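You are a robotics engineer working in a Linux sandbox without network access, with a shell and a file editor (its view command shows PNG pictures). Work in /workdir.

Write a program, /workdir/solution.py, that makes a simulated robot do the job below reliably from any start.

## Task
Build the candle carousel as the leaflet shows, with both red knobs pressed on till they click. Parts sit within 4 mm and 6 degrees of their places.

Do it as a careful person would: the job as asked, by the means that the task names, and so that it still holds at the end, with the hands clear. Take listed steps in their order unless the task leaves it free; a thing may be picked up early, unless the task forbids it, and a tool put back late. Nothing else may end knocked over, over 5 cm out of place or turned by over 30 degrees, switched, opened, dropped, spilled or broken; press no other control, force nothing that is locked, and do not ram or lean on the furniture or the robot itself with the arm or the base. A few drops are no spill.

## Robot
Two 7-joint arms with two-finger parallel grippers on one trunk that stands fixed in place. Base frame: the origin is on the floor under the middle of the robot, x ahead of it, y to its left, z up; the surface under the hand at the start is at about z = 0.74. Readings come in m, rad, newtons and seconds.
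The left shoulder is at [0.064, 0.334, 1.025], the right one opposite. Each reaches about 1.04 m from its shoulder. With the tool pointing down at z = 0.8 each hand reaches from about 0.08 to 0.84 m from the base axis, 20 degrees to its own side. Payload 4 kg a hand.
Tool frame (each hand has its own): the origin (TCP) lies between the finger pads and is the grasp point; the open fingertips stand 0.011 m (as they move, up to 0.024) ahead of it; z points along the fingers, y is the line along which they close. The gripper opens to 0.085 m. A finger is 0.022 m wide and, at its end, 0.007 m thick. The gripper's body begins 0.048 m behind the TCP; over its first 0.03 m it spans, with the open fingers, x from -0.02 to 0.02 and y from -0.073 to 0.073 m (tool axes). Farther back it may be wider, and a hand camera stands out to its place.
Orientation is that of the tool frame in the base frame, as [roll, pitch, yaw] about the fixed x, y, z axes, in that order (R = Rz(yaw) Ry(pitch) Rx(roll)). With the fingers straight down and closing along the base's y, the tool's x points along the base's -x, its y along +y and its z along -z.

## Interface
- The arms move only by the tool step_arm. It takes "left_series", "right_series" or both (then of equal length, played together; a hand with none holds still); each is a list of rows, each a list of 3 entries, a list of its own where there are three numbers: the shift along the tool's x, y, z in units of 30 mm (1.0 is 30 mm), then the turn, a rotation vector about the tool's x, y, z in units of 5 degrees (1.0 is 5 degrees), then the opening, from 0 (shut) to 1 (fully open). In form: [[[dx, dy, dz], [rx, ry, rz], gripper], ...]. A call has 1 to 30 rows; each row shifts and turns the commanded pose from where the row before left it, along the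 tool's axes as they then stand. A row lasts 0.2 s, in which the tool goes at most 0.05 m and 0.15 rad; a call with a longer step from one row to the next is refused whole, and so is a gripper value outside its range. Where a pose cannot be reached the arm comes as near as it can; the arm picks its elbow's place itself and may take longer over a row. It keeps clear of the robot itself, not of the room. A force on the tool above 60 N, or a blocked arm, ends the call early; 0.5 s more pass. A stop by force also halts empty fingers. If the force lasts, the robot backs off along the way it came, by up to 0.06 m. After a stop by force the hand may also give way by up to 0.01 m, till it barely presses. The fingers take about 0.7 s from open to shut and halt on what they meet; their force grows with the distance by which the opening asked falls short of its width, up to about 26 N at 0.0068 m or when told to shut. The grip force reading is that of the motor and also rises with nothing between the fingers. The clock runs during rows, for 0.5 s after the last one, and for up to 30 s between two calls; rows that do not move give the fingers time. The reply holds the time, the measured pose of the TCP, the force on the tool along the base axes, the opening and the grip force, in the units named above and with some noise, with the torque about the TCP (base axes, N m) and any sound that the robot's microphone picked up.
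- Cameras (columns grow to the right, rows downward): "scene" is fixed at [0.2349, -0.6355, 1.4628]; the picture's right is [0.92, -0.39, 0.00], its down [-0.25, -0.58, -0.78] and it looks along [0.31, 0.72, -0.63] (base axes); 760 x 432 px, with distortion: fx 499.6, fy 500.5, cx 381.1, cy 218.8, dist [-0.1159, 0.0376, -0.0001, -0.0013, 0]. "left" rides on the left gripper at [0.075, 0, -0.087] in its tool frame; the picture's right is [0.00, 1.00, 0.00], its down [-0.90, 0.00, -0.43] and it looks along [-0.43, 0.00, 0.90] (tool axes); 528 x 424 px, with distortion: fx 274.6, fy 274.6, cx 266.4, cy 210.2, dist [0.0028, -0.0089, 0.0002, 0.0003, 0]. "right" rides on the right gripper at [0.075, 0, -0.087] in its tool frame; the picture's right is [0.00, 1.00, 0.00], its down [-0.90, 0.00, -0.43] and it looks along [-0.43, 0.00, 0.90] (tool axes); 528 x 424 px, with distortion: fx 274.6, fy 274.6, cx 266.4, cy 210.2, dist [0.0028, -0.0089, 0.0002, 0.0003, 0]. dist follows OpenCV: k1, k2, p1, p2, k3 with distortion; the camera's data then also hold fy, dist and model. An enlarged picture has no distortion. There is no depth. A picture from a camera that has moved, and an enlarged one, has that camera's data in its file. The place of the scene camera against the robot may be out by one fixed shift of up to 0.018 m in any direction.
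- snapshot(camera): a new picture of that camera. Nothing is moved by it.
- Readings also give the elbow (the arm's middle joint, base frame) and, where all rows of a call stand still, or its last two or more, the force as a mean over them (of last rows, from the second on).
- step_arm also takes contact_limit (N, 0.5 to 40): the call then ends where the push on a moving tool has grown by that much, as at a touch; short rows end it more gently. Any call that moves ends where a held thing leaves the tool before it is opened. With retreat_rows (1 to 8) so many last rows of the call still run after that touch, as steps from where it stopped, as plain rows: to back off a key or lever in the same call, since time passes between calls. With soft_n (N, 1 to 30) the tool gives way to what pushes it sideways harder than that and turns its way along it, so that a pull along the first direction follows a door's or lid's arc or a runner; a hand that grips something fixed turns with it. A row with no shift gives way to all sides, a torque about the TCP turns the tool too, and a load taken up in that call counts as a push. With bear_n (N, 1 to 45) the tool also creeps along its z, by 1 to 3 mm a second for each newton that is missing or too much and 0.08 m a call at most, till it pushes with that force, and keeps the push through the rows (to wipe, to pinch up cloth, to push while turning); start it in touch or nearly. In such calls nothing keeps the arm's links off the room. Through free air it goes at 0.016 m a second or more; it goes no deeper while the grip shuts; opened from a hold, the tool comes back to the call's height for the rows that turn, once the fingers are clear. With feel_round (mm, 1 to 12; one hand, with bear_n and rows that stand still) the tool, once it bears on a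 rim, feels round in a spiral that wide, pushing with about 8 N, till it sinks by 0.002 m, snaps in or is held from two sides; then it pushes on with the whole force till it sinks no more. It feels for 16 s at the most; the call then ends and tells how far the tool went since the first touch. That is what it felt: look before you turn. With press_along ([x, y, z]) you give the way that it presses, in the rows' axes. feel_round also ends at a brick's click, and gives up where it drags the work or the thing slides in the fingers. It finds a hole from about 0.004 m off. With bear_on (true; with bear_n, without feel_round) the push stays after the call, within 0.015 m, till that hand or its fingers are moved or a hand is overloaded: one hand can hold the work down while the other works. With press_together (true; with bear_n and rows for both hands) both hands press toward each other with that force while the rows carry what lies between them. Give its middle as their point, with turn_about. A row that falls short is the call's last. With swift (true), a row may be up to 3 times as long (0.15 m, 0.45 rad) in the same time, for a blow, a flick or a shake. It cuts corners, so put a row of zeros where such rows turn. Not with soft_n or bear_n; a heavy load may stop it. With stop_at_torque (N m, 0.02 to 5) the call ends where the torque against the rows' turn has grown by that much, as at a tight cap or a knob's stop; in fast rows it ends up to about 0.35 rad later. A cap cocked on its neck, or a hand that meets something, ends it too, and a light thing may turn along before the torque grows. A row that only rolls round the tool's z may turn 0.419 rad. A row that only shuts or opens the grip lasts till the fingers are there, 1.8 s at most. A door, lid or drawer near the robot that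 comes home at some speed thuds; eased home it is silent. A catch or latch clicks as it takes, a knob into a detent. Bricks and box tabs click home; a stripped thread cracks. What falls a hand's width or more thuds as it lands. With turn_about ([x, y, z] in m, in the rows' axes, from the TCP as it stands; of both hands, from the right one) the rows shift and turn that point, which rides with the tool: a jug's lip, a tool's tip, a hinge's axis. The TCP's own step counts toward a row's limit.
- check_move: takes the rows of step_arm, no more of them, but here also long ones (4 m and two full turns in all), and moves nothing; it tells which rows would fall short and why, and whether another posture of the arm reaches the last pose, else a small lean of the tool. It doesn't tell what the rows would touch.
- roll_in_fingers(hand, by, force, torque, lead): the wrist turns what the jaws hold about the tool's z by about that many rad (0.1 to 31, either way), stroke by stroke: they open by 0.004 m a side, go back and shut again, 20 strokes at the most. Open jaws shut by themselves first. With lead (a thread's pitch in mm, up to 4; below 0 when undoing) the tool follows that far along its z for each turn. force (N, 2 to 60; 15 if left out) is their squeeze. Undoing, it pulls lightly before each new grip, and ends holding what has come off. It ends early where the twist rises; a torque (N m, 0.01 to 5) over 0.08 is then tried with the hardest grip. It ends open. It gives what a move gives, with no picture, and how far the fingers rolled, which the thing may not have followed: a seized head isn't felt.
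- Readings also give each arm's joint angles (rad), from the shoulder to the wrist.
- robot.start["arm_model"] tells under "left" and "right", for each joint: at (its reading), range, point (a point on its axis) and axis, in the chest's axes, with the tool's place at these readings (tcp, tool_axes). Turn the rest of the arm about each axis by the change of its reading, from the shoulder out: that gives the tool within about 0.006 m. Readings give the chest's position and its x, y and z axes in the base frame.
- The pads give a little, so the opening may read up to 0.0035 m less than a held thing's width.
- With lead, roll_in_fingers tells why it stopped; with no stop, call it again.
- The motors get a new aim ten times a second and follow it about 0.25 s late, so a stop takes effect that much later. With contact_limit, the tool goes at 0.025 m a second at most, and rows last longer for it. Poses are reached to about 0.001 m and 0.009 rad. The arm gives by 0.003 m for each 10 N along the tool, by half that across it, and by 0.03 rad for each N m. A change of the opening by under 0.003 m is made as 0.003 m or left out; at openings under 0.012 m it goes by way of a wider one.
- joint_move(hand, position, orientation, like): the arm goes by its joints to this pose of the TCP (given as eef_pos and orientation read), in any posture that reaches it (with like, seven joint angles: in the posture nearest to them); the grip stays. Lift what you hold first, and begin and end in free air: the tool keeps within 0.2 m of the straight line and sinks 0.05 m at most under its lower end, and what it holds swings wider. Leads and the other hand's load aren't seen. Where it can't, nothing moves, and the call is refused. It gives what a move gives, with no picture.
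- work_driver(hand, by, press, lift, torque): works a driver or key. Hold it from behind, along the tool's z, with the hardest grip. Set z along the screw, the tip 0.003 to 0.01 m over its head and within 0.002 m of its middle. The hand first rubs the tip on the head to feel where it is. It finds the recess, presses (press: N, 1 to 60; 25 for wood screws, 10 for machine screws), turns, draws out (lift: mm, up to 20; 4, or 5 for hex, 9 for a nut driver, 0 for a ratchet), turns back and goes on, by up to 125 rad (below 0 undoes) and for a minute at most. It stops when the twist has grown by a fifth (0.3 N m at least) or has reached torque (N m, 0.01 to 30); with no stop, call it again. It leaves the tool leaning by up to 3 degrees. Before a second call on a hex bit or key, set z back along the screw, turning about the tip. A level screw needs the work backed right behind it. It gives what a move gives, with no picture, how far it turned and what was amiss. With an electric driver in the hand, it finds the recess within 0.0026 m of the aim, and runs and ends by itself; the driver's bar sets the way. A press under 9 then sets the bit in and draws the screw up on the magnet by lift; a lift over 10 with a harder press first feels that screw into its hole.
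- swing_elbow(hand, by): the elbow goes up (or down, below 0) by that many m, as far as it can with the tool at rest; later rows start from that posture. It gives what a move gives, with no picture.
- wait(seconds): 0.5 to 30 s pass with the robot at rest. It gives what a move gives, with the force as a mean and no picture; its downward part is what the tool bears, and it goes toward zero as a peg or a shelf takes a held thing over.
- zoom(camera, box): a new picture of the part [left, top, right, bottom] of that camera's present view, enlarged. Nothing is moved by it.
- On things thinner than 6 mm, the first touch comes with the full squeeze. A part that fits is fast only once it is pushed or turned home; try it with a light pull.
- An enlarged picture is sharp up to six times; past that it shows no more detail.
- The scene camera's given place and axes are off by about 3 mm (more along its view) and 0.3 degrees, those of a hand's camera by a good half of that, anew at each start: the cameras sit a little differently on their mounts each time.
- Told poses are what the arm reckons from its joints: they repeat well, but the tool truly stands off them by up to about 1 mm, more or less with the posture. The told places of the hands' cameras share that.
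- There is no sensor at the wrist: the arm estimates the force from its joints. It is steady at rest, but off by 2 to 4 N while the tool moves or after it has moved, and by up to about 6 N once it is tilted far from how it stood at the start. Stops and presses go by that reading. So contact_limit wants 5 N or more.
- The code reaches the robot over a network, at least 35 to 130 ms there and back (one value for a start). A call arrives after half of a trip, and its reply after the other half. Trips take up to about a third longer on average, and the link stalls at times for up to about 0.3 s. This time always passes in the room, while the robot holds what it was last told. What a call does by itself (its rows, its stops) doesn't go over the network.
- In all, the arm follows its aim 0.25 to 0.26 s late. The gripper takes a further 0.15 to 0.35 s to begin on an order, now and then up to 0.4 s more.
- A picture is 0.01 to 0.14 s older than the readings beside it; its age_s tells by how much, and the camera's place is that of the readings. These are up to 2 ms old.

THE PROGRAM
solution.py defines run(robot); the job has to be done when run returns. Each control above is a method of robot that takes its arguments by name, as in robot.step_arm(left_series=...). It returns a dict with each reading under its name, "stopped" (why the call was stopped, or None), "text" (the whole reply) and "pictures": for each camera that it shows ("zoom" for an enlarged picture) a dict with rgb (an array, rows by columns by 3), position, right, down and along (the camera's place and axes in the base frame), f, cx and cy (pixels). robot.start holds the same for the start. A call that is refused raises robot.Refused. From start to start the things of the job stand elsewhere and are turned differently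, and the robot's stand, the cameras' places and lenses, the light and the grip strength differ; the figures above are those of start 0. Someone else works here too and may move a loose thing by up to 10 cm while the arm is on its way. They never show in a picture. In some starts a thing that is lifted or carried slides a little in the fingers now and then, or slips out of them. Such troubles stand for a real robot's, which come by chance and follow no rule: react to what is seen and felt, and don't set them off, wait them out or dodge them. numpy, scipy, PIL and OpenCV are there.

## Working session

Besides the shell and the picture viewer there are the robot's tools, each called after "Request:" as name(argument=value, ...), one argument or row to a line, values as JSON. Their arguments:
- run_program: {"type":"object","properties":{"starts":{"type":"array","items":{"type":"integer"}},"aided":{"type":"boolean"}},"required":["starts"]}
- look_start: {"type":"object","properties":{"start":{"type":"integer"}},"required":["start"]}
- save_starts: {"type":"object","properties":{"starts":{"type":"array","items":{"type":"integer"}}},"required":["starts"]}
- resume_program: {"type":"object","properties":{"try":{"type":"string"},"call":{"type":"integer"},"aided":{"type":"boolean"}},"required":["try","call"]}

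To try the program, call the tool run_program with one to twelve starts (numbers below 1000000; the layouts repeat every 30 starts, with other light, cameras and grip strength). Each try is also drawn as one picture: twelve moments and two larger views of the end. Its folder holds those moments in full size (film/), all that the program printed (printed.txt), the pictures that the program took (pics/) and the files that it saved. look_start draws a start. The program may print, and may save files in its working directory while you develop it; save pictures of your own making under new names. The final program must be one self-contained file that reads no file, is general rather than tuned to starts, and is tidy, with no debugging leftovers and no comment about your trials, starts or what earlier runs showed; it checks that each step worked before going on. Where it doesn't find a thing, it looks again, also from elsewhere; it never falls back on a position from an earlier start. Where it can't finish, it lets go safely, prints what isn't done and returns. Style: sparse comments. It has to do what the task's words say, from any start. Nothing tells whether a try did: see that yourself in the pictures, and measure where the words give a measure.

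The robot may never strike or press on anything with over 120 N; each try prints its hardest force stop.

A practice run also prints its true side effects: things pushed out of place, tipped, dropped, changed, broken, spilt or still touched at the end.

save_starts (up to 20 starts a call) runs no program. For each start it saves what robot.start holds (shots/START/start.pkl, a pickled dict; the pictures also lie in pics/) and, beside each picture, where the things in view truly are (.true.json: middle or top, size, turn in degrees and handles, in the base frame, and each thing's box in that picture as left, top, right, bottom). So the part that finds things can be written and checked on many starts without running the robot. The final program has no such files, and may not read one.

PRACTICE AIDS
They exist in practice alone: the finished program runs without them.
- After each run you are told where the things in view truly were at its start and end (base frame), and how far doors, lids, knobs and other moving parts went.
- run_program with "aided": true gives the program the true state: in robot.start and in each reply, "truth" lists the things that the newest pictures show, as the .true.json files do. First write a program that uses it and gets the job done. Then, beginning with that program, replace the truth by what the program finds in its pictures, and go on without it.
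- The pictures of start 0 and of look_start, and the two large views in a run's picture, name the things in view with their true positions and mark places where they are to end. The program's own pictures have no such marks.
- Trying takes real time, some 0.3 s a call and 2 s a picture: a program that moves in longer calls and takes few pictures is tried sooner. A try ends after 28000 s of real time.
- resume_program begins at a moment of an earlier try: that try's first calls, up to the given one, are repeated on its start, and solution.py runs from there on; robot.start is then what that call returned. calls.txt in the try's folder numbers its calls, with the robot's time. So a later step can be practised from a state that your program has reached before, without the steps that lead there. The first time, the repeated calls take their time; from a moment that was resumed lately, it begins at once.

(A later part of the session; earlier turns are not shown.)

```bash
cd /workdir && cat src/f_plan.py src/g_place.py
```

```text
# ---------------------------------------------------------------- planning

class Grip:
    """How a part is held and seated, in mm: where the pads touch, how low they may reach, how wide it is there,
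    how far it goes into its seat, how far above the seat it is let go and how far the jaws aim inside its width."""

    def __init__(self, height, floor, width, entry, drop=0.0, period=15, squeeze=85.0):
        self.height, self.floor, self.width = height * MM, floor * MM, width * MM
        self.entry, self.drop, self.squeeze = entry * MM, drop * MM, squeeze * MM
        self.spins = np.arange(0, 360, period) * DEG


GRIPS = {TURNTABLE: Grip(168, 148, 6, 13), SNOWMAN: Grip(19, 9.5, 27, 6.5, 0.5, 360), TREE: Grip(27, 18, 24, 6.5, 0.5),
         TEALIGHT: Grip(12, 5.5, 38, 6, 2, squeeze=3.5), PILLAR: Grip(127, 113, 19, 13), BRIDGE: Grip(5, 1.2, 22, 51, 0.5, 180),
         KNOB: Grip(10, 2.5, 22, 10, 2), FAN: Grip(40, 32.5, 17.8, 17, 0, 45), BLOCK: Grip(12, 3, 60, 0)}
AZIMUTHS = np.arange(0, 360, 15) * DEG
HANDLES = {BRIDGE: (-0.04, 0.04), BLOCK: (-0.09, -0.045, 0, 0.045, 0.09)}
# Heights and widths (mm) at which a fallen part can be pinched.
PINCHES = {TURNTABLE: [(75, 6), (120, 6)], SNOWMAN: [(19, 27), (40, 21)], TREE: [(27, 24), (13, 29)], TEALIGHT: [(9, 37.5)],
           PILLAR: [(19, 19), (74, 16), (127, 19)], KNOB: [(10, 22)]}
Hold = namedtuple("Hold", "pose width opening cost")
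Move = namedtuple("Move", "cost arm hold goal")


def has_fallen(part):
    return part.shape in PINCHES and part.pose[2, 2] < (0.7 if part.shape is TURNTABLE else 0.95)


def is_down(part):
    """Whether a part has fallen over and can be stood up on the table."""
    return has_fallen(part) and part.shape not in (TURNTABLE, PILLAR)


def headroom(height, opening, rise):
    """How far the fingertips may pass a point at a height above a floor; rise: the upward share of the tool's axes."""
    return (height - 1.2 * MM - 11 * MM * abs(rise[0]) - (opening / 2 + 7 * MM) * abs(rise[1])) / -rise[2]


def holds(part):
    """The holds, with tool poses in the part's frame, by which it can be picked up as it rests and then be seated."""
    grip, up = GRIPS[part.shape], part.pose[2, :3]
    opening = max(grip.width + 13 * MM, 28 * MM)
    if part.shape in HANDLES:
        places = [(a, x) for a in (0, math.pi) for x in HANDLES[part.shape]]
    else:
        places = [(a + (heading(up) if up[2] < 0.999 else 0), 0) for a in AZIMUTHS]
    for tilt in np.array([-45, -35, -25, -15, 0, 15, 25, 35, 45]) * DEG:
        shift = np.clip(10 * math.sin(tilt), -5, 5) * MM
        seated = (grip.height - grip.floor - 11 * MM * abs(math.sin(tilt)) + shift * math.sin(tilt)) / math.cos(tilt)
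        for azimuth, x in places:
            R, contact = pointing(azimuth, tilt), np.array([x, 0, grip.height])
            rise = up @ R
            if rise[2] < -0.6 and abs(rise[1]) < 0.6:
                depth = min(headroom(apply(part.pose, contact)[2] - TABLE - shift * rise[0], opening, rise), seated, 18 * MM)
                if depth > 2 * MM:
                    yield Hold(frame(contact - R @ [shift, 0, fingertip(grip.width) - depth], R), grip.width, opening, 0.0)


def pinches(part):
    """The holds on a fallen part: across its axis at several heights, end to end or, on a knob, from any side."""
    up, floor, length = part.pose[2, :3], max(TABLE, part.points[:, 2].min()), part.shape.edges[:, 2].max()
    azimuths = heading(up) + AZIMUTHS
    ways = [(height * MM, width * MM, pointing(azimuth, tilt * DEG), shift * MM, 0.0) for height, width in PINCHES[part.shape]
            for tilt in range(-180, 180, 15) for shift in (-4, 0, 4) for azimuth in azimuths]
    if length < 0.07:
        ways += [(length / 2, length, pointing(azimuth, math.pi / 2) @ rot_z(side * math.pi / 2), 0, 0.5)
                 for side in (-1, 1) for azimuth in azimuths]
    if part.shape is KNOB:
        ways += [(length / 2, 24 * MM, part.pose[:3, :3].T @ pointing(azimuth * DEG, tilt * DEG), 0, 3.0)
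                 for tilt in range(-50, 51, 5) for azimuth in range(0, 360, 10)]
    for height, width, R, shift, cost in ways:
        rise, opening = up @ R, width + 9 * MM
        if rise[2] < -0.6 and abs(rise[1]) < 0.52:
            most = min(headroom(part.at(height)[2] - floor - shift * rise[0], opening, rise), 12 * MM)
            for depth in [most] * int(most > 2 * MM) + [3 * MM] * int(most > 5 * MM):
                yield Hold(frame(height * UP - R @ [shift, 0, fingertip(width) - depth], R), width, opening,
                           cost + abs(rise[1]) + 0.1 * abs(shift) / MM + 2 * MM / depth)


def attitudes(part, righted):
    """Ways to set a part down: much as it rests now or, if righted, a step nearer to upright."""
    shape, up = part.shape, part.pose[2, :3]
    if (shape is KNOB and not righted) or (shape is TURNTABLE and not has_fallen(part)):
        turns = [part.pose[:3, :3]]
    elif shape is PILLAR or (has_fallen(part) and up[2] < (-0.5 if righted else 0.7)):
        rolls = math.pi - heading(up) + (AZIMUTHS[::2] if up[2] < -0.8 else np.zeros(1))
        turns = [rot_y(LYING[shape] * DEG) @ rot_z(roll) for roll in rolls]
    else:
        return [rot_z(a - math.pi / 2) for a in (AZIMUTHS if righted else GRIPS[shape].spins)]
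    return [rot_z(a) @ R for a in AZIMUTHS[::2] for R in turns]


def standing(shape, R, spot):
    """The pose of a shape that touches the table, turned by R, with its middle over a spot."""
    x, y = (spot - R[:, 2] * shape.middle)[:2]
    return frame([x, y, TABLE - (shape.edges[:, :3] @ R[2]).min()], R)


def backed(T, distance):
    """A tool pose drawn back upward, within the plane between the fingers."""
    return shifted(T, distance * unit(UP - T[2, 1] * T[:3, 1]))


class Room:
    """What a hand and its load must keep clear of: the things, the table, the leaflets, the wall and the idle hand."""

    def __init__(self, things, edge):
        ridge = np.linspace([LEAFLETS_X, -0.7, LEAFLETS_TOP], [LEAFLETS_X, 0.9, LEAFLETS_TOP], 160)
        self.points, self.wall = np.vstack([ridge] + [thing.points for thing in things]), edge - 0.025
        self.tree = cKDTree(self.points)
        self.costs = {}

    def bounds(self, arm, P):
        x, y, z = P.T
        idle = np.maximum.reduce([x - 0.57, y * SIDE[arm.name] + 0.36, 0.98 - z])
        return np.minimum.reduce([z - TABLE, np.maximum(LEAFLETS_X - x, z - LEAFLETS_TOP), self.wall - y, idle])

    @staticmethod
    def above_table(T, opening):
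        return (hand_boxes(opening) * T[2, :3]).min(1).sum(1).min() + T[2, 3] > TABLE + 0.8 * MM

    def clearance(self, arm, T, opening):
        """The least distance of the fingers and of the rest of the hand from anything."""
        boxes = hand_boxes(opening)
        P = apply(inverse(T), self.points)
        P = P[(abs(P - [0.02, 0, -0.15]) < [0.115, 0.11, 0.21]).all(1)]
        d = self.bounds(arm, apply(T, box_corners(boxes))).reshape(-1, 8).min(1)
        if len(P):
            d = np.minimum(d, box_distance(boxes, P).min(1))
        return d[:6].min(), d[6:].min()

    def crowding(self, arm, T, opening):
        """The cost of coming down to a pose; infinite where the hand would touch something."""
        key = arm.name, opening, (T.round(4) + 0.0).tobytes()
        if key not in self.costs:
            cost = 0.0
            for height, least in ((0, 0.8 * MM), (0.02, 2 * MM), (0.05, 3 * MM), (0.09, 3 * MM), (0.2, 3 * MM)):
                fingers, body = self.clearance(arm, backed(T, height), opening)
                if fingers < least or body < 5 * MM:
                    cost = math.inf
                    break
                cost = max(cost, max(0, 1 - body / 0.03) ** 2 + (max(0, 1 - fingers / 0.01) ** 2 if height else 0))
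            self.costs[key] = cost
        return self.costs[key]

    def leeway(self, arm, T, load):
        least = min(self.clearance(arm, T, arm.opening if load is None else arm.width))
        if load is not None:
            P = apply(T, load)
            least = min(least, self.bounds(arm, P).min(), self.tree.query(P, distance_upper_bound=0.03)[0].min())
        return least

    def route(self, arm, goal, lowest, load=None):
        """Legs that lead up, across and down to the goal; load: points of what is held, in the tool frame."""
        start = arm.commanded
        ends = (start[:2, 3], min(2 * MM, self.leeway(arm, start, load) - MM)), (goal[:2, 3], MM)

        def passable(path):
            return all(arm.slack(T)[0] > 0.03 and self.leeway(arm, T, load) >
                       min(14 * MM, *(margin + 0.4 * norm(T[:2, 3] - end) for end, margin in ends)) for T in path)
        for height in np.arange(lowest, max(lowest, 1.12) + MM, 0.02):
            up, down = ([T] + [arm.within_reach(backed(T, share * max(0, height - T[2, 3]))) for share in (0.5, 1)]
                        for T in (start, goal))
            if passable(path_through(up, 0.02, 0.1) + path_through(down, 0.02, 0.1)):
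                direct = arm.sweep(up[-1], down[-1])
                for detour in (0, 0.07, 0.14):
                    bulge = detour * np.sin(np.linspace(0, math.pi, len(direct) + 1)[1:])
                    across = [shifted(T, [-out, 0, 0]) for T, out in zip(direct, bulge)]
                    if passable(across):
                        return up[1:], across, down[1::-1]
        raise Trouble(f"the {arm.name} hand finds no free way")


def strain(arm, T):
    """The cost of working at a pose near the arm's limits, and the wrist's roll there."""
    slack, roll = arm.slack(T)
    if slack > 0.12:
        slack = min(slack, arm.slack(backed(T, 0.07))[0])
    return (max(0, 1.4 - 3 * slack) ** 2 if slack > 0.12 else math.inf), roll


def cheapest(options, complaint):
    """The rest of the option whose first entry, its cost, is least."""
    cost, *rest = min(options, key=lambda option: option[0], default=(math.inf,))
    if cost == math.inf:
        raise Trouble(complaint)
    return rest


def plan(arms, part, goals, room, ways=None, tolls=0.0, tried=()):
    """The easiest way to take a part to one of the goal poses with a single grasp, or None.

    tolls: a cost for each goal; tried: moves that have failed and are better not repeated."""
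    options, efforts, tolls = [], {}, tolls + np.zeros(len(goals))
    for hold in (pinches if has_fallen(part) else holds)(part) if ways is None else ways:
        for arm in arms:
            effort, roll = strain(arm, part.pose @ hold.pose)
            if effort < math.inf and room.above_table(part.pose @ hold.pose, hold.opening):
                effort += sum(0.7 for move in tried if arm is move.arm and gap(hold.pose, move.hold.pose)[1] < 0.5)
                for index, T in enumerate(np.array(goals) @ hold.pose):
                    key = arm.name, (T.round(4) + 0.0).tobytes()
                    if key not in efforts:
                        efforts[key] = strain(arm, T) if room.above_table(T, hold.opening) else (math.inf, 0)
                    if efforts[key][0] < math.inf:
                        lean = (math.acos(min(1, -T[2, 2])) / (40 * DEG)) ** 2 + 0.7 * (T[2, 0] > 0.2)
                        cost = hold.cost + 0.4 * lean + effort + efforts[key][0] + 0.08 * abs(efforts[key][1] - roll)
                        options.append(Move(cost + tolls[index], arm, hold, index))
    best = Move(math.inf, None, None, None)
    for cost, arm, hold, index in sorted(options, key=lambda move: move.cost):
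        for pose in (part.pose, goals[index]):
            if cost < best.cost:
                cost += room.crowding(arm, pose @ hold.pose, hold.opening)
        if cost < best.cost:
            best = Move(cost, arm, hold, index)
    return best if best.arm else None


# ---------------------------------------------------------------- the workplace

KIT = (FAN, BLOCK, TURNTABLE, PILLAR, PILLAR, BRIDGE, TEALIGHT, TEALIGHT, SNOWMAN, TREE, KNOB, KNOB)
TABLE_FRONT, TABLE_WIDTH, CRUISE = 0.385, 1.2, 1.0
FLOOR, UNSEEN = Thing(Shape("table", 0), np.eye(4)), frame([0, 0, -1])


def surround(point, radius):
    return point + radius * np.vstack([np.eye(3), -np.eye(3)])


class Workplace:
    """Knows where the things are, keeps that up to date and moves the hands among them."""

    def __init__(self, robot):
        self.robot = robot
        self.arms = [Arm(robot, name) for name in SIDE]
        self.loose, self.built, self.fast, self.ruled_out = [], [], [], []
        self.turntable, self.edge = None, 0.62

    @property
    def base(self):
        return self.built[0]

    def others(self, *things):
        return [thing for thing in self.built + self.loose if thing not in things]

    def parts(self, shape):
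        return [thing for thing in self.loose if thing.shape is shape]

    def riders(self):
        """The turntable and what stands on it."""
        disc = self.turntable.at(DISC_TOP)
        return [self.turntable] + [thing for thing in self.others(self.turntable)
                                   if norm(thing.middle - disc) < 0.055 and thing.middle[2] > disc[2]]

    def room(self, *without):
        return Room(self.others(*without), self.edge)

    @staticmethod
    def parking(arm):
        return frame([0.43, 0.46 * SIDE[arm.name], 1.03], pointing(math.pi, 0))

    def ready(self):
        """Brings the elbows up and the hands to their parking places."""
        for arm in self.arms:
            high = frame([max(arm.pose[0, 3], 0.48), arm.pose[1, 3], 1.04], arm.pose[:3, :3])
            arm.glide([high] + [arm.rolled(high, -arm.joints[6] * share) for share in (0.25, 0.5)])
            arm.raise_elbow()
            arm.glide(arm.sweep(arm.commanded, self.parking(arm)))

    def park(self, arm):
        if max(gap(arm.commanded, self.parking(arm))) > 0.03:
            self.straighten(arm)
            self.drive(arm, self.parking(arm))

    def straighten(self, arm):
        """Restores a posture that has gone astray, high above the table."""
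        if arm.astray():
            T = frame([0.45, 0.33 * SIDE[arm.name], 1.08], pointing(math.pi, 0))
            with suppress(Trouble):
                self.drive(arm, T)
            if arm.pose[2, 3] > 1.04:
                arm.take_posture(T)

    def drive(self, arm, goal, part=None):
        load = None if part is None else apply(inverse(arm.pose), part.points[::3])
        legs = self.room(part).route(arm, goal, CRUISE if part is None else arm.commanded[2, 3], load)
        for leg, tolerance in zip(legs, ([0.03, 0.2], [0.015, 0.1], [0.006, 0.05])):
            if any(max(gap(arm.commanded, T)) > MM for T in leg):
                arm.move(leg, step=0.04 if part is None else 0.03)
            if (np.array(gap(arm.pose, leg[-1])) > tolerance).any():
                raise Trouble(f"the {arm.name} hand falls short of its place")

    def travel(self, arm, goal, part=None):
        self.park(self.arms[1 - self.arms.index(arm)])
        if part is None:
            self.straighten(arm)
        self.drive(arm, goal, part)

    def overview(self, x=0.53, tilt=-10 * DEG, places=(0.42, 0.14)):
        views = []
        for arm in sorted(self.arms, key=lambda a: -gap(a.commanded, self.parking(a))[0]):
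            arm.opening = FULL_OPENING
            for y in places:
                self.travel(arm, arm.within_reach(frame([x, y * SIDE[arm.name], 1.07], pointing(math.pi, tilt))))
                views += [arm.tile((left, 0), (left + 0.625, 0.625)) for left in (0, 0.375)]
        return views

    def read_table(self, views):
        """Takes the table's colour in each camera and finds its left edge, where the wall stands."""
        grid = np.mgrid[0.42:0.75:0.01, -0.33:0.9:0.005, TABLE:1].transpose(1, 2, 3, 0)[:, :, 0]
        inner = grid[grid[..., 1] < 0.55]
        for arm in self.arms:
            tones = [view.sample(view.logs, inner[view.sees(inner)]) for view in views if view.arm is arm]
            arm.table_colour = np.median(np.vstack(tones), axis=0)
        shown = sum(view.sample(view.clear, grid).sum(0) for view in views)
        bare = sum(view.sample(view.clear * view.colours[..., BARE], grid).sum(0) for view in views)
        self.edge = max(0.6, grid[0, bare > 0.5 * shown + 1, 1].max(initial=0))

    def search(self, shape, views, others):
        corners = np.array([[TABLE_FRONT, self.edge - TABLE_WIDTH], [LEAFLETS_X - 0.01, self.edge]])
        return Search(shape, views, others, corners, self.ruled_out)

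    def spot(self, shape, views, others, *near):
        found, sure = self.search(shape, views, others).laid_out(*near)
        return found if sure > SURE_FROM_AFAR.get(shape, SURE) else None

    def hunt(self, shape, views, others):
        """Follows a few leads to a part that may have fallen, and checks each from close by."""
        for _ in range(3):
            lead = self.search(shape, views, others).anyhow()[0]
            if lead is None:
                break
            found, sure = self.search(shape, views + self.circle(lead), others).anyhow(lead)
            if sure > SURE:
                return found
            self.ruled_out.append(lead)
        return None

    def first_survey(self):
        views = self.overview()
        self.read_table(views)
        base = self.spot(BASE, views, [])
        if base is None:
            views += self.overview(0.6, 0.0, (0.3, 0.0))
            base = self.spot(BASE, views, [])
        if base is None:
            raise Trouble("the base is not seen")
        self.built, self.loose = [base], []
        for arm in self.arms[::-1]:
            base.pose = calibrate(arm, self.circle(base, arm), base)
        self.loose = [Thing(shape, UNSEEN) for shape in KIT]
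        self.turntable = self.parts(TURNTABLE)[0]
        self.find_loose(views, False)

    def circle(self, thing, arm=None):
        """Pictures of a thing from all round."""
        middle, views = thing.middle, []
        arm = arm or min(self.arms, key=lambda a: norm(a.shoulder - middle))
        arm.opening, ahead = FULL_OPENING, heading(middle - arm.shoulder)
        stations = [(180, -25, 0.33), (100, 5, 0.29), (40, 25, 0.34), (-40, 25, 0.34), (-100, 5, 0.29)]
        for azimuth, tilt, distance in [(180, 10, 0.29)] * (thing.shape is KNOB) + stations:
            T = arm.viewpoint(middle, distance, ahead + SIDE[arm.name] * azimuth * DEG, tilt * DEG)
            with suppress(Trouble):
                self.travel(arm, arm.within_reach(shifted(T, max(0, CRUISE - T[2, 3]) * UP)))
                views.append(arm.picture(np.vstack([thing.points, surround(middle, 0.055)])))
        return views

    def survey(self):
        """Looks over the table and round the carousel, and finds again whatever has moved."""
        views = self.overview()
        if self.track(views, self.loose) < 0.4:
            base = self.spot(BASE, views, [])
            if base is None:
                raise Lost("the base is not seen")
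            self.shift(self.built, base.pose @ inverse(self.base.pose))
        close = self.circle(self.base)
        self.track(close, self.loose)
        if self.turntable in self.built:
            riders = [thing for thing in self.riders() if thing in self.built]
            self.shift(riders, best_spin(riders, close, self.others(*riders), 2 * math.pi, 6 * DEG))
            self.read_spin(close)
        views += close
        self.find_loose(views, True)
        for part in self.built[1:]:
            if part not in self.fast and recheck(part, close, self.others(part), SEATED)[1] < 0.5:
                found = self.hunt(part.shape, views, self.others(part))
                if found and apart(found, part) > 6 * MM:
                    part.pose = found.pose
                    self.loosen(part)

    def loosen(self, part):
        self.built.remove(part)
        self.loose.append(part)

    def find_loose(self, views, after_mishap):
        """Finds the loose things, taking further views from elsewhere while one is missing."""
        missing = []
        for thing in self.loose:
            found, support = recheck(thing, views, self.others(thing))
            if support > 0.65 and not coincides(found, self.others(thing)):
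                thing.pose = found.pose
            else:
                missing.append(thing)
        for further in (None, (0.6, 0.0, (0.3, 0.0)), (0.45, -30 * DEG, (0.5, 0.25))):
            if further and any(thing.shape is not BLOCK for thing in missing):
                views += self.overview(*further)
            for thing in list(missing):
                find = self.hunt if (after_mishap or further) and thing.shape is not BLOCK else self.spot
                found = find(thing.shape, views, self.others(*missing))
                if found:
                    thing.pose = found.pose
                    missing.remove(thing)
        for thing in missing:
            thing.pose = UNSEEN
        self.ruled_out = []

    @staticmethod
    def shift(things, D):
        for thing in things:
            thing.pose = D @ thing.pose

    def track(self, views, others):
        """Fits all that is built to the views; returns the share of its outline that they bear out."""
        self.shift(self.built, frame((TABLE - self.base.pose[2, 3]) * UP))
        fits = [fit(self.built, views, (3, 3, 1, 0.001, 0.001, 2), others=others, spread=2.5 * MM)]
        if fits[0][1] < 0.7:
            fits.append(align(self.built, views, (7, 7, 1, 0.001, 0.001, 4), self.base.pose, others))
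        D, support = surest(*fits)
        if support > 0.4:
            self.shift(self.built, D)
        return support

    def read_spin(self, views):
        """Fits the turn of the seated turntable to the views; returns how well they bear it out."""
        riders = self.riders()
        D, support = fit(riders, views, (1, 1, 1, 0.001, 0.001, 8), others=self.others(*riders), spread=3 * MM)
        if support > 0.4:
            self.shift(riders, turned(np.eye(4), rot_z(heading(D[:3, 0])), self.turntable.at(0)))
        return support

    def look_down(self, thing, point, height):
        """A picture of a thing from straight above one of its points."""
        room, options = self.room(), []
        for arm in self.arms:
            for R in (pointing(azimuth, tilt * DEG) for azimuth in AZIMUTHS[::2] for tilt in (-25, -10, 5)):
                T = frame(point + height * UP - R @ CAMERA_MOUNT[:3, 3], R)
                effort, roll = strain(arm, T)
                if effort < math.inf:
                    options.append((effort + room.crowding(arm, T, FULL_OPENING) + 0.05 * abs(roll - arm.joints[6])
                                    + gap(arm.commanded, T)[0], arm, T))
        arm, T = cheapest(options, f"the {thing.shape.name} cannot be seen from above")
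        arm.opening = FULL_OPENING
        self.travel(arm, T)
        return self.confirm(arm, thing)

    def confirm(self, arm, thing, give=None):
        """Checks in a close picture that a thing is where it was thought to be, and corrects its pose."""
        view = arm.picture(np.vstack([thing.points, surround(thing.middle, 0.035)]))
        found, support = recheck(thing, [view], self.others(thing), give, 0.9 if give else 0.6)
        if support < 0.6 or coincides(found, self.others(thing)):
            near = thing in self.loose and self.look_round(arm, thing)
            raise (Trouble if near else Lost)(f"the {thing.shape.name} is not where it was expected")
        thing.pose = found.pose
        return view

    def look_round(self, arm, thing):
        """Draws back and looks for a thing near the place where it was missed; returns whether it is found."""
        spot = np.append(thing.middle[:2], TABLE)
        T = arm.viewpoint(spot, 0.38, heading(-arm.commanded[:3, 0]), -10 * DEG)
        arm.opening = FULL_OPENING
        self.travel(arm, arm.within_reach(shifted(T, min(0, 1.08 - T[2, 3]) * UP)))
        view = arm.picture(surround(spot, 0.16))
        found = self.spot(thing.shape, [view], self.others(thing), spot, 0.12)
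        thing.pose = found.pose if found else UNSEEN
        return found is not None
```

```bash
cd /workdir && cat src/h_handle.py src/i_build.py
```

```text
# ---------------------------------------------------------------- handling

TOUCH = 7
MISSES = np.array([[0, 0], [0, 0], [1.5, 0], [-1.5, 0], [0, 1.5], [0, -1.5]]) * MM


class Handler(Workplace):
    """Picks parts up and sets them down."""

    def __init__(self, robot):
        super().__init__(robot)
        self.tried, self.block_moved = [], False

    def above(self, part, T):
        """A grasping pose drawn back till the fingers are clear of the part."""
        return backed(T, part.points[:, 2].max() - T[2, 3] + 0.042)

    def grasp(self, arm, part, hold):
        expected = part.pose @ hold.pose
        arm.grip, arm.opening = hold, hold.opening
        self.travel(arm, self.above(part, expected))
        if part in self.loose:
            self.confirm(arm, part)
        T = part.pose @ hold.pose
        if gap(T, expected)[0] > 5 * MM and self.room(part).crowding(arm, T, arm.opening) == math.inf:
            raise Trouble(f"the {part.shape.name} has moved")
        arm.move([self.above(part, T)])
        if arm.creep(backed(T, 6 * MM), TOUCH, 5 * MM) or arm.creep(T, TOUCH):
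            if gap(arm.pose, T)[0] > 3 * MM:
                self.let_go(arm, part)
                raise Lost(f"something is in the way of the fingers at the {part.shape.name}")
            arm.move([backed(arm.pose, 1.2 * MM)])
        arm.jaws(max(0.0, hold.width - GRIPS[part.shape].squeeze))
        if not max(hold.width - 4.5 * MM, 3 * MM) < arm.width < hold.width + 3 * MM:
            self.let_go(arm, part)
            raise Lost(f"the fingers missed the {part.shape.name}")
        contact = apply(inverse(arm.pose), part.at(hold.pose[2, 3]))
        part.pose = shifted(part.pose, -contact[1] * arm.pose[:3, 1])
        arm.held, arm.hold = part, inverse(arm.pose) @ part.pose

    def let_go(self, arm, part):
        arm.held = None
        arm.jaws(arm.grip.opening)
        arm.glide([backed(arm.commanded, 0.012)], step=0.01, rest=0)
        arm.glide([self.above(part, arm.commanded)], step=0.02)

    def measure(self, arm, carrier, seat):
        """Finds in one picture how the held part sits in the fingers and where its seat is."""
        part = arm.held
        view = arm.picture(np.vstack([part.points, surround(seat[:3, 3], 0.065)]))
        others = self.others(part)
        pads = frame(apply(arm.pose, [0, 0, fingertip(arm.width) - 8 * MM]), arm.pose[:3, :3])
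        best = part, 0.0
        for slid in (None, (2, 0.5, 3, 0.5, 4, 2), (4, 0.5, 7, 0.5, 10, 3)):
            found = part.moved(guess([part], [view], slid, pads, others)) if slid else part
            for spread in (2.5 * MM, MM):
                D, support = fit([found], [view], (1.5, 0.7, 1.5, 0.5, 2, 1.5), pads, others, spread)
                found = found.moved(D)
            if support > best[1] + 0.05:
                best = found, support
            if best[1] > 0.75:
                break
        if best[1] > 0.35:
            part.pose = unspun(best[0], part).pose
            arm.hold = inverse(arm.pose) @ part.pose
        if carrier in self.built and self.track([view], self.loose) < 0.4:
            raise Lost("the carousel is not where it was")
        if carrier.shape is TURNTABLE:
            riders = [thing for thing in self.riders() if thing is not part]
            self.shift(riders, fit(riders, [view], (0.5, 0.5, 0.7, 0.3, 0.3, 4), others=self.others(*riders))[0])

    def lower(self, arm, carrier, local, entry):
        """Brings the held part over its seat on the carrier and lowers it in."""
        part = arm.held
        grip = GRIPS[part.shape]

        def aim(height):
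            return shifted(carrier.pose @ local @ inverse(arm.hold), height * UP)
        self.travel(arm, aim(entry + 0.022), part)
        self.measure(arm, carrier, carrier.pose @ local)
        for miss in MISSES:
            if arm.slack(aim(0))[0] < 0.03 or min(self.room(part).clearance(arm, aim(grip.drop + 2 * MM), arm.width)) < -MM:
                raise Trouble(f"the {part.shape.name} has slid too far in the fingers")
            arm.move([aim(entry + 7 * MM)], step=0.02)
            self.measure(arm, carrier, carrier.pose @ local)
            forward = unit(arm.pose[:3, 0] * [1, 1, 0])
            aside = miss[0] * forward + miss[1] * np.cross(UP, forward)
            arm.move([shifted(aim(entry + 3 * MM), aside)])
            arm.creep(shifted(aim(grip.drop), aside), TOUCH, 1.5 * MM)
            if not arm.held:
                raise Lost(f"the {part.shape.name} has slipped out of the fingers")
            short = arm.pose[2, 3] - aim(grip.drop)[2, 3]
            if short < (0.5 * entry if part.shape in (KNOB, FAN) else max(2.5 * MM, 0.3 * min(entry, 0.013))) or not entry:
                return
            arm.move([shifted(arm.commanded, (entry + 4 * MM - short) * UP)], step=0.01)
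        raise Trouble(f"the {part.shape.name} does not go into its place")

    def carry(self, part, move, carrier, local, entry):
        arm = move.arm
        self.tried.append(move)
        self.grasp(arm, part, move.hold)
        origin, arm.clicked = part.pose, False
        try:
            arm.move([backed(arm.commanded, 0.015)], step=0.01, rest=0)
            arm.move([shifted(arm.commanded, 0.02 * UP)], step=0.02)
            self.lower(arm, carrier, local, entry)
        except Trouble:
            if arm.held:
                self.put_back(arm, origin)
            else:
                part.pose = UNSEEN
            raise
        part.pose = carrier.pose @ local
        self.let_go(arm, part)

    def put_back(self, arm, origin):
        """Returns the held part to where it came from or, failing that, sets it on whatever is below."""
        part, T = arm.held, origin @ inverse(arm.hold)
        try:
            self.travel(arm, backed(T, 0.03), part)
        except Trouble:
            T = shifted(arm.commanded, (TABLE - part.points[:, 2].min()) * UP)
        if arm.held:
            arm.creep(T, TOUCH)
            self.let_go(arm, part)

    def open_spots(self, part):
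        """Places on the table with room for a part, the best first."""
        spots = np.mgrid[0.47:0.66:0.02, self.edge - TABLE_WIDTH + 0.12:self.edge - 0.12:0.02, TABLE:1].reshape(3, -1).T
        radius = np.linalg.norm(part.points - part.middle, axis=1).max()
        space = cKDTree(self.room(part).points[:, :2]).query(spots[:, :2])[0] - min(radius, 0.085)
        merit = np.minimum(space, 0.08) - 0.08 * np.linalg.norm(spots - part.middle, axis=1) - (space < 0.015)
        for _ in range(10):
            if merit.max() > -0.5:
                spot = spots[merit.argmax()]
                merit[np.linalg.norm(spots - spot, axis=1) < 0.07] = -1
                yield spot

    def relay(self, part, righted=False, useful=lambda stood: True):
        """Sets a part down in the open, in a way that is useful. Returns whether it was done."""
        room, lift = self.room(part), GRIPS[part.shape].drop * UP
        for spot in self.open_spots(part):
            stands = [standing(part.shape, R, spot) for R in attitudes(part, righted)]
            while stands:
                move = plan(self.arms, part, [shifted(T, lift) for T in stands], room, tried=self.tried)
                if move is None:
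                    break
                stand = stands[move.goal]
                if useful(Thing(part.shape, stand)):
                    self.carry(part, move, FLOOR, stand, 0.0)
                    self.tried = []
                    self.confirm(move.arm, part)
                    return True
                stands = [T for T in stands if angle(T[:3, 2], stand[:3, 2]) > 0.1]
        return False

    def takeable(self, part, room):
        return plan(self.arms, part, [part.pose], room)

    def make_room(self, part):
        """Moves a neighbour that hems a part in. Returns whether it was done."""
        for other in sorted(self.loose, key=lambda thing: apart(thing, part))[1:4]:
            if other.shape not in (BLOCK, *BLOCK_HOLES) and self.takeable(part, self.room(part, other)):
                if self.relay(other, useful=lambda stood: apart(stood, part) > apart(other, part) + 0.05):
                    return True
        return not self.block_moved and self.slide_block(part)

    def slide_block(self, part):
        """Slides the block and what stands in it a few centimetres, to where it frees a part."""
        block = self.parts(BLOCK)[0]
        group = [block] + [thing for thing in self.loose if thing.shape in BLOCK_HOLES and thing.pose[2, 2] > 0.99
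                           and (abs(apply(inverse(block.pose), thing.at(0))) < [0.11, 0.02, 0.02]).all()]
        rest, options = self.room(*group), []
        for step in (frame(0.04 * level(a)) for a in AZIMUTHS[::2]):
            swept = np.vstack([apply(between(np.eye(4), step, share), block.points) for share in (0.5, 1)])
            if rest.tree.query(swept)[0].min() > 6 * MM and swept[:, 0].max() < LEAFLETS_X - 0.015:
                after = Room(self.others(part, *group) + [thing.moved(step) for thing in group], self.edge)
                moves = self.takeable(part, after), plan(self.arms, block, [step @ block.pose], self.room(block))
                if all(moves):
                    options.append((moves[0].cost + moves[1].cost, step, moves[1]))
        if not options:
            return False
        _, step, move = min(options, key=lambda option: option[0])
        self.grasp(move.arm, block, move.hold)
        move.arm.held, self.block_moved = None, True
        move.arm.glide([step @ move.arm.commanded], step=0.005)
        self.shift(group, step)
        self.let_go(move.arm, block)
        self.confirm(move.arm, block)
        return True


# ---------------------------------------------------------------- the build

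TRIES = 4
FOOT = BASE_TOP - SOCKET
FIGURES = (SNOWMAN, TREE)
# In the leaflet's order; the figures' places are on the turntable, the others on the base.
PLACES = {TURNTABLE: [(0, 0, FOOT)],
          SNOWMAN: [(0, -POCKET_Y, DISC_TOP - POCKET_DEPTH)],
          TREE: [(0, POCKET_Y, DISC_TOP - POCKET_DEPTH)],
          TEALIGHT: [(-RING_X, RING_Y, BASE_TOP), (RING_X, RING_Y, BASE_TOP)],
          PILLAR: [(-POST_X, 0, FOOT), (POST_X, 0, FOOT)],
          BRIDGE: [(0, 0, FOOT + SHOULDER)],
          KNOB: [(-POST_X, 0, FOOT + SHOULDER + BRIDGE_TOP), (POST_X, 0, FOOT + SHOULDER + BRIDGE_TOP)],
          FAN: [(0, 0, FOOT + SPINDLE_TOP - HUB_DEPTH)]}


class Builder(Handler):
    def __init__(self, robot):
        super().__init__(robot)
        self.failures = []

    def build(self):
        """Works through the steps. After a mishap it goes on with what is left, first looking again if something was lost."""
        self.ready()
        steps, lost = [], False
        while True:
            try:
                if not steps:
                    self.first_survey()
                    steps = [step for shape in PLACES for step in self.pairs(shape)]
                elif lost:
                    self.survey()
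                lost = False
                for part, place in steps:
                    self.do_step(part, place)
                return
            except Trouble as trouble:
                lost = lost or isinstance(trouble, Lost)
                self.failures.append((len(self.built), len(self.fast), str(trouble)))
                if self.failures.count(self.failures[-1]) == TRIES or len(self.failures) == 8 * TRIES:
                    raise
                print(f"{trouble}; going at it again")

    def pairs(self, shape):
        """Pairs like parts with their places from right to left, the longer carry first."""
        places = sorted(map(frame, PLACES[shape]), key=lambda place: (self.base.pose @ place)[1, 3])
        pairs = zip(sorted(self.parts(shape), key=lambda part: part.pose[1, 3]), places)
        return sorted(pairs, key=lambda pair: -gap(pair[0].pose, self.base.pose @ pair[1])[0])

    def do_step(self, part, place):
        if part in self.loose:
            if part.pose is UNSEEN:
                raise Lost(f"the {part.shape.name} is not seen")
            places = [place @ frame(R=rot_z(a)) for a in GRIPS[part.shape].spins]
            (self.fit_figure if part.shape in FIGURES else self.fit_part)(part, places)
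        if part.shape is KNOB and part not in self.fast:
            self.press_home(part)

    def choose(self, part, goals, tolls=0.0, ignore=()):
        """A single grasp that takes a part to one of the goals; where there is none, things are first rearranged."""
        def onward(thing, dearest):
            if is_down(thing):
                spot, lift = thing.middle, GRIPS[thing.shape].drop * UP
                return plan(self.arms, thing, [shifted(standing(thing.shape, R, spot), lift) for R in attitudes(thing, True)], room)
            move = plan(self.arms, thing, goals, room, tolls=tolls, tried=self.tried)
            return move if move and move.cost < dearest else None
        name, room = part.shape.name, self.room(part, *ignore)
        if self.takeable(part, room):
            if is_down(part) and self.relay(part, True):
                raise Trouble(f"the {name} had to be righted")
            for dearest in (3, math.inf):
                move = not is_down(part) and onward(part, dearest)
                if move:
                    return move
                if self.relay(part, useful=lambda stood: onward(stood, dearest)):
                    raise Trouble(f"the {name} had to be set down anew")
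        elif self.make_room(part):
            raise Trouble(f"room had to be made round the {name}")
        raise Lost(f"there is no way to take hold of the {name}")

    def make_room(self, part):
        """A part that has come to lie on the turntable is turned to where a hand can take it."""
        turntable, riders = self.turntable, self.riders()
        if turntable in self.built and np.linalg.norm((part.points - turntable.at(0))[:, :2], axis=1).max() < 0.062:
            for turn in sorted(wrap(AZIMUTHS), key=abs):
                D = motion(turntable.pose, turn * np.eye(6)[5])
                things = [thing.moved(D) if thing in riders else thing for thing in self.others(part)]
                if self.takeable(part.moved(D), Room(things, self.edge)):
                    self.spin(self.yaw() + turn)
                    return True
        return super().make_room(part)

    def yaw(self):
        return heading(self.turntable.pose[:3, 0]) - heading(self.base.pose[:3, 0])

    def seat(self, part, move, carrier, local):
        """Carries a part to its place and checks that it sits there."""
        self.carry(part, move, carrier, local, GRIPS[part.shape].entry)
        if part.shape is KNOB and move.arm.clicked:
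            self.fast.append(part)
        else:
            self.confirm(move.arm, part, SEATED)
        if part.shape is SNOWMAN:
            self.read_nose(part)
        if not self.accept(part, [carrier.pose @ local]):
            raise Trouble(f"the {part.shape.name} does not sit right")

    def accept(self, part, goals):
        """Counts a part as built if it is at one of the goals."""
        goal = min(goals, key=lambda T: gap(T, part.pose)[1])
        off, tilt = apart(part, Thing(part.shape, goal)), angle(part.pose[:3, 2], UP)
        turn = abs(heading(goal[:3, :3].T @ part.pose[:3, 0])) if part.shape in (SNOWMAN, BRIDGE, FAN) else 0.0
        if (np.array([off / MM, tilt / DEG, turn / DEG]) > ([6, 20, 1] if part.shape is KNOB else [3, 5, 3.5])).any():
            return False
        part.pose = goal
        self.loose.remove(part)
        self.built.append(part)
        self.tried = []
        return True

    def fit_part(self, part, places):
        if self.turntable in self.built and part not in self.riders():
            self.spin(0.0)
        if part.shape in (KNOB, TEALIGHT) and self.failures:
            read = with_lean if part.shape is KNOB else with_wick
            part.pose = read(part, self.circle(part), self.others(part)).pose
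        goals = [self.base.pose @ place for place in places]
        if not self.accept(part, goals):
            move = self.choose(part, goals)
            self.seat(part, move, self.base, places[move.goal])

    def press_home(self, knob):
        """Presses a knob onto its pin with the tips of the shut fingers."""
        room, top, options = self.room(knob), knob.at(knob.shape.edges[:, 2].max()), []
        for tilt in (0, 12, 24, -12, -24):
            for R in (pointing(azimuth, tilt * DEG) for azimuth in AZIMUTHS):
                T = frame(top - R @ [9 * MM * np.sign(tilt), 0, fingertip(0)], R)
                for arm in self.arms:
                    effort, roll = strain(arm, T)
                    if effort < math.inf:
                        way = gap(arm.commanded, T)[0] + 0.05 * abs(roll - arm.joints[6])
                        options.append((effort + room.crowding(arm, T, 0) + abs(tilt) / 20 + way, arm, T))
        arm, T = cheapest(options, "a knob is out of reach")
        arm.opening, arm.clicked = 0.0, False
        self.travel(arm, shifted(T, 0.025 * UP))
        arm.move([shifted(T, 8 * MM * UP)])
        arm.creep(T, TOUCH)
        arm.press()
        arm.glide([shifted(T, 0.04 * UP)], step=0.01)
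        if not arm.clicked:
            self.loosen(knob)
            arm.jaws(FULL_OPENING)
            self.confirm(arm, knob, SEATED)
            raise Trouble("a knob has not clicked")
        self.fast.append(knob)

    def read_pockets(self):
        turntable = self.turntable
        view = self.look_down(turntable, turntable.at(DISC_TOP) - [0.03, 0, 0], 0.33)
        others = self.others(turntable)
        found = turntable.moved(best_spin([turntable], [view], others, math.pi, 6 * DEG))
        found, _ = settle(found, [view], others, give=(1, 1, 1, 0.3, 0.3, 6))
        turntable.pose = frame(self.base.at(FOOT), rot_z(heading(found.pose[:3, 0])))

    def read_nose(self, snowman):
        view = self.look_down(snowman, snowman.at(NOSE), 0.28 if snowman in self.riders() else 0.2)
        snowman.pose = with_nose(snowman, view, self.others(snowman)).pose

    def fit_figure(self, part, places):
        """Turns the figure's pocket toward a hand, which has to lean to keep off the spindle, and sets the figure in."""
        turntable = self.turntable
        riders = [thing for thing in self.built if thing.shape in FIGURES]
        if not riders:
            self.read_pockets()
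        if part.shape is SNOWMAN and not is_down(part):
            self.read_nose(part)
        if self.accept(part, [turntable.pose @ place for place in places]):
            return
        turns = [0.0] if part in self.riders() else AZIMUTHS if len(places) == 1 else AZIMUTHS[::2]
        options = [(turn, place) for turn in turns for place in places]
        goals = [turntable.pose @ frame(R=rot_z(turn)) @ place for turn, place in options]
        move = self.choose(part, goals, np.array([0.15 * (turn != 0) for turn, _ in options]), riders)
        turn, place = options[move.goal]
        self.spin(self.yaw() + turn)
        self.seat(part, move, turntable, place)

    def spin(self, yaw):
        """Turns the turntable by its spindle till it stands at an angle to the base."""
        turntable, riders = self.turntable, self.riders()
        for _ in range(3):
            goal = self.base.pose @ frame(FOOT * UP, rot_z(yaw))
            if gap(turntable.pose, goal)[1] < 2 * DEG:
                return
            ways = [hold for hold in holds(turntable) if hold.pose[2, 2] < -0.999]
            move = plan(self.arms, turntable, [goal], self.room(turntable), ways)
            if move is None:
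                raise Trouble("the spindle is out of reach")
            arm, before = move.arm, turntable.pose
            self.grasp(arm, turntable, move.hold)
            arm.held = None
            arm.move(arm.sweep(arm.commanded, frame(arm.commanded[:3, 3], (goal @ move.hold.pose)[:3, :3])), turn=0.1)
            turntable.pose = before
            self.shift(riders, goal @ inverse(before))
            self.let_go(arm, turntable)
            if self.read_spin([arm.picture(surround(turntable.at(DISC_TOP), 0.07))]) < 0.4:
                raise Lost("the turntable is not as expected")
        raise Trouble("the turntable does not stay turned")

    def undone(self):
        parts = [thing.shape for thing in self.loose] if self.loose else KIT
        left = [f"a {shape.name} is not in place" for shape in parts if shape is not BLOCK]
        return left + ["a knob has not clicked" for thing in self.built if thing.shape is KNOB and thing not in self.fast]

    def withdraw(self):
        for arm in sorted(self.arms, key=lambda a: -gap(a.commanded, self.parking(a))[0]):
            try:
                self.park(arm)
            except Trouble:
                arm.glide([shifted(arm.commanded, 0.08 * UP)], contact_limit=15)


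def run(robot):
    builder = Builder(robot)
    try:
        builder.build()
    except (Trouble, robot.Refused) as trouble:
        print(f"Stopping: {trouble}. Not done: {'; '.join(builder.undone())}.")
    builder.withdraw()
```

Request:
run_program(
  starts=[64,62,66],
  aided=true,
)

```text
start 64: the program ran to its end; ended at 1528 s after 809 calls; force stops 0; side effects: none; picture: runs/027_start64/film.png
truly, at the start (base frame, m): carousel base middle [0.619, 0.082, 0.753], turned -97.0 degrees; carousel turntable middle [0.473, -0.202, 0.832], turned 95.0 degrees; turned fir tree middle [0.574, -0.364, 0.771], turned -152.0 degrees; turned snowman middle [0.493, -0.088, 0.769], turned 112.0 degrees; carousel pillar middle [0.687, -0.255, 0.825], turned -90.0 degrees; carousel pillar middle [0.687, -0.315, 0.825], turned -90.0 degrees; carousel bridge middle [0.472, 0.454, 0.745], turned 61.0 degrees; carousel fan middle [0.658, 0.423, 0.765], turned -88.0 degrees; carousel tealight middle [0.543, 0.261, 0.748], turned -43.0 degrees; carousel tealight middle [0.451, 0.037, 0.748], turned 17.0 degrees; ball knob middle [0.425, -0.294, 0.751], turned -6.0 degrees; ball knob middle [0.559, -0.223, 0.751], turned -64.0 degrees; spindle block middle [0.687, -0.225, 0.751], turned -90.0 degrees; carousel leaflet middle [0.874, 0.349, 0.873], turned -91.0 degrees; box leaflet middle [0.861, -0.13, 0.873], turned 90.0 degrees
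truly, at the end (base frame, m): carousel base middle [0.619, 0.082, 0.753], turned -97.0 degrees; carousel turntable middle [0.62, 0.082, 0.84], turned -97.0 degrees; turned fir tree middle [0.65, 0.079, 0.8], turned 127.0 degrees; turned snowman middle [0.59, 0.086, 0.798], turned -96.0 degrees; carousel pillar middle [0.629, 0.157, 0.823], turned -82.0 degrees; carousel pillar middle [0.61, 0.008, 0.823], turned -52.0 degrees; carousel bridge middle [0.619, 0.083, 0.885], turned 83.0 degrees; carousel fan middle [0.62, 0.083, 0.939], turned -143.0 degrees; carousel tealight middle [0.564, 0.142, 0.768], turned -102.0 degrees; carousel tealight middle [0.552, 0.039, 0.768], turned 26.0 degrees; ball knob middle [0.61, 0.008, 0.901], turned 17.0 degrees; ball knob middle [0.629, 0.157, 0.901], turned -26.0 degrees; spindle block middle [0.687, -0.225, 0.751], turned -90.0 degrees
truly, parts that move: brown pizza box right back ear turns from 90 (shut) to 0 (open) degrees: 0 at the start, 0 to 0 on the way, 0 at the end; brown pizza box right front ear turns from 90 (shut) to 0 (open) degrees: -0 at the start, -0 to -0 on the way, -0 at the end
the snowman has slipped out of the fingers; going at it again
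the snowman has slipped out of the fingers; going at it again
the snowman had to be righted; going at it again
the tealight has slipped out of the fingers; going at it again
the tealight had to be righted; going at it again
the tealight had to be righted; going at it again
the tealight has slipped out of the fingers; going at it again

start 62: the program ran to its end; ended at 870 s after 417 calls; force stops 0; side effects: none; picture: runs/027_start62/film.png
truly, at the start (base frame, m): carousel base middle [0.636, 0.139, 0.753], turned -90.0 degrees; carousel turntable middle [0.512, -0.109, 0.827], turned 104.0 degrees; turned fir tree middle [0.436, 0.154, 0.771], turned -88.0 degrees; turned snowman middle [0.482, -0.279, 0.769], turned 98.0 degrees; carousel pillar middle [0.633, -0.164, 0.825], turned -67.0 degrees; carousel pillar middle [0.656, -0.219, 0.825], turned -67.0 degrees; carousel bridge middle [0.505, 0.355, 0.745], turned -119.0 degrees; carousel fan middle [0.632, 0.574, 0.765], turned -90.0 degrees; carousel tealight middle [0.479, 0.063, 0.748], turned -24.0 degrees; carousel tealight middle [0.432, 0.211, 0.748], turned -62.0 degrees; ball knob middle [0.423, -0.04, 0.751], turned 169.0 degrees; ball knob middle [0.631, -0.29, 0.751], turned -87.0 degrees; spindle block middle [0.621, -0.136, 0.751], turned -67.0 degrees; carousel leaflet middle [0.879, 0.38, 0.873], turned -90.0 degrees
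truly, at the end (base frame, m): carousel base middle [0.636, 0.14, 0.753], turned -90.0 degrees; carousel turntable middle [0.636, 0.14, 0.84], turned 91.0 degrees; turned fir tree middle [0.666, 0.14, 0.8], turned -162.0 degrees; turned snowman middle [0.606, 0.139, 0.798], turned -89.0 degrees; carousel pillar middle [0.636, 0.214, 0.823], turned -15.0 degrees; carousel pillar middle [0.636, 0.064, 0.823], turned -39.0 degrees; carousel bridge middle [0.636, 0.139, 0.885], turned -90.0 degrees; carousel fan middle [0.632, 0.574, 0.765], turned -90.0 degrees; carousel tealight middle [0.574, 0.088, 0.768], turned -8.0 degrees; carousel tealight middle [0.574, 0.191, 0.768], turned -63.0 degrees; ball knob middle [0.423, -0.04, 0.751], turned 169.0 degrees
truly, parts that move: brown pizza box right lid wing turns from 90 (shut) to 0 (open) degrees: 0 at the start, 0 to 0 on the way, 0 at the end
the bridge has slipped out of the fingers; going at it again
there is no way to take hold of the bridge; going at it again
there is no way to take hold of the bridge; going at it again
there is no way to take hold of the bridge; going at it again
Stopping: there is no way to take hold of the bridge. Not done: a fan is not in place; a bridge is not in place; a knob is not in place; a knob is not in place.

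start 66: the program ran to its end; ended at 1179 s after 613 calls; force stops 0; side effects: none; picture: runs/027_start66/film.png
truly, at the start (base frame, m): carousel base middle [0.626, 0.019, 0.753], turned -92.0 degrees; carousel turntable middle [0.585, -0.216, 0.832], turned -88.0 degrees; turned fir tree middle [0.551, -0.421, 0.771], turned 53.0 degrees; turned snowman middle [0.506, -0.335, 0.769], turned -175.0 degrees; carousel pillar middle [0.696, -0.28, 0.825], turned -92.0 degrees; carousel pillar middle [0.694, -0.34, 0.825], turned -92.0 degrees; carousel bridge middle [0.481, 0.445, 0.745], turned 99.0 degrees; carousel fan middle [0.647, 0.324, 0.765], turned -157.0 degrees; carousel tealight middle [0.444, 0.303, 0.748], turned 121.0 degrees; carousel tealight middle [0.511, -0.13, 0.748], turned 1.0 degrees; ball knob middle [0.426, -0.201, 0.751], turned -19.0 degrees; ball knob middle [0.588, -0.322, 0.751], turned 150.0 degrees; spindle block middle [0.697, -0.25, 0.751], turned -92.0 degrees; carousel leaflet middle [0.888, 0.265, 0.873], turned -91.0 degrees; box leaflet middle [0.861, -0.18, 0.873], turned 90.0 degrees
truly, at the end (base frame, m): carousel base middle [0.626, 0.019, 0.753], turned -92.0 degrees; carousel turntable middle [0.626, 0.019, 0.84], turned 88.0 degrees; turned fir tree middle [0.656, 0.018, 0.8], turned 141.0 degrees; turned snowman middle [0.596, 0.02, 0.798], turned -93.0 degrees; carousel pillar middle [0.629, 0.094, 0.823], turned -49.0 degrees; carousel pillar middle [0.623, -0.056, 0.823], turned -64.0 degrees; carousel bridge middle [0.626, 0.02, 0.885], turned 88.0 degrees; carousel fan middle [0.626, 0.019, 0.939], turned 178.0 degrees; carousel tealight middle [0.566, 0.073, 0.768],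 turned 104.0 degrees; carousel tealight middle [0.562, -0.029, 0.768], turned 11.0 degrees; ball knob middle [0.629, 0.094, 0.901], turned 21.0 degrees; ball knob middle [0.623, -0.056, 0.901], turned 168.0 degrees; spindle block middle [0.697, -0.25, 0.751], turned -92.0 degrees
truly, parts that move: brown pizza box right back ear turns from 90 (shut) to 0 (open) degrees: 0 at the start, 0 to 0 on the way, 0 at the end; brown pizza box right front ear turns from 90 (shut) to 0 (open) degrees: -0 at the start, -0 to -0 on the way, -0 at the end
the bridge has slipped out of the fingers; going at it again
the knob has slipped out of the fingers; going at it again
the knob has slipped out of the fingers; going at it again
```

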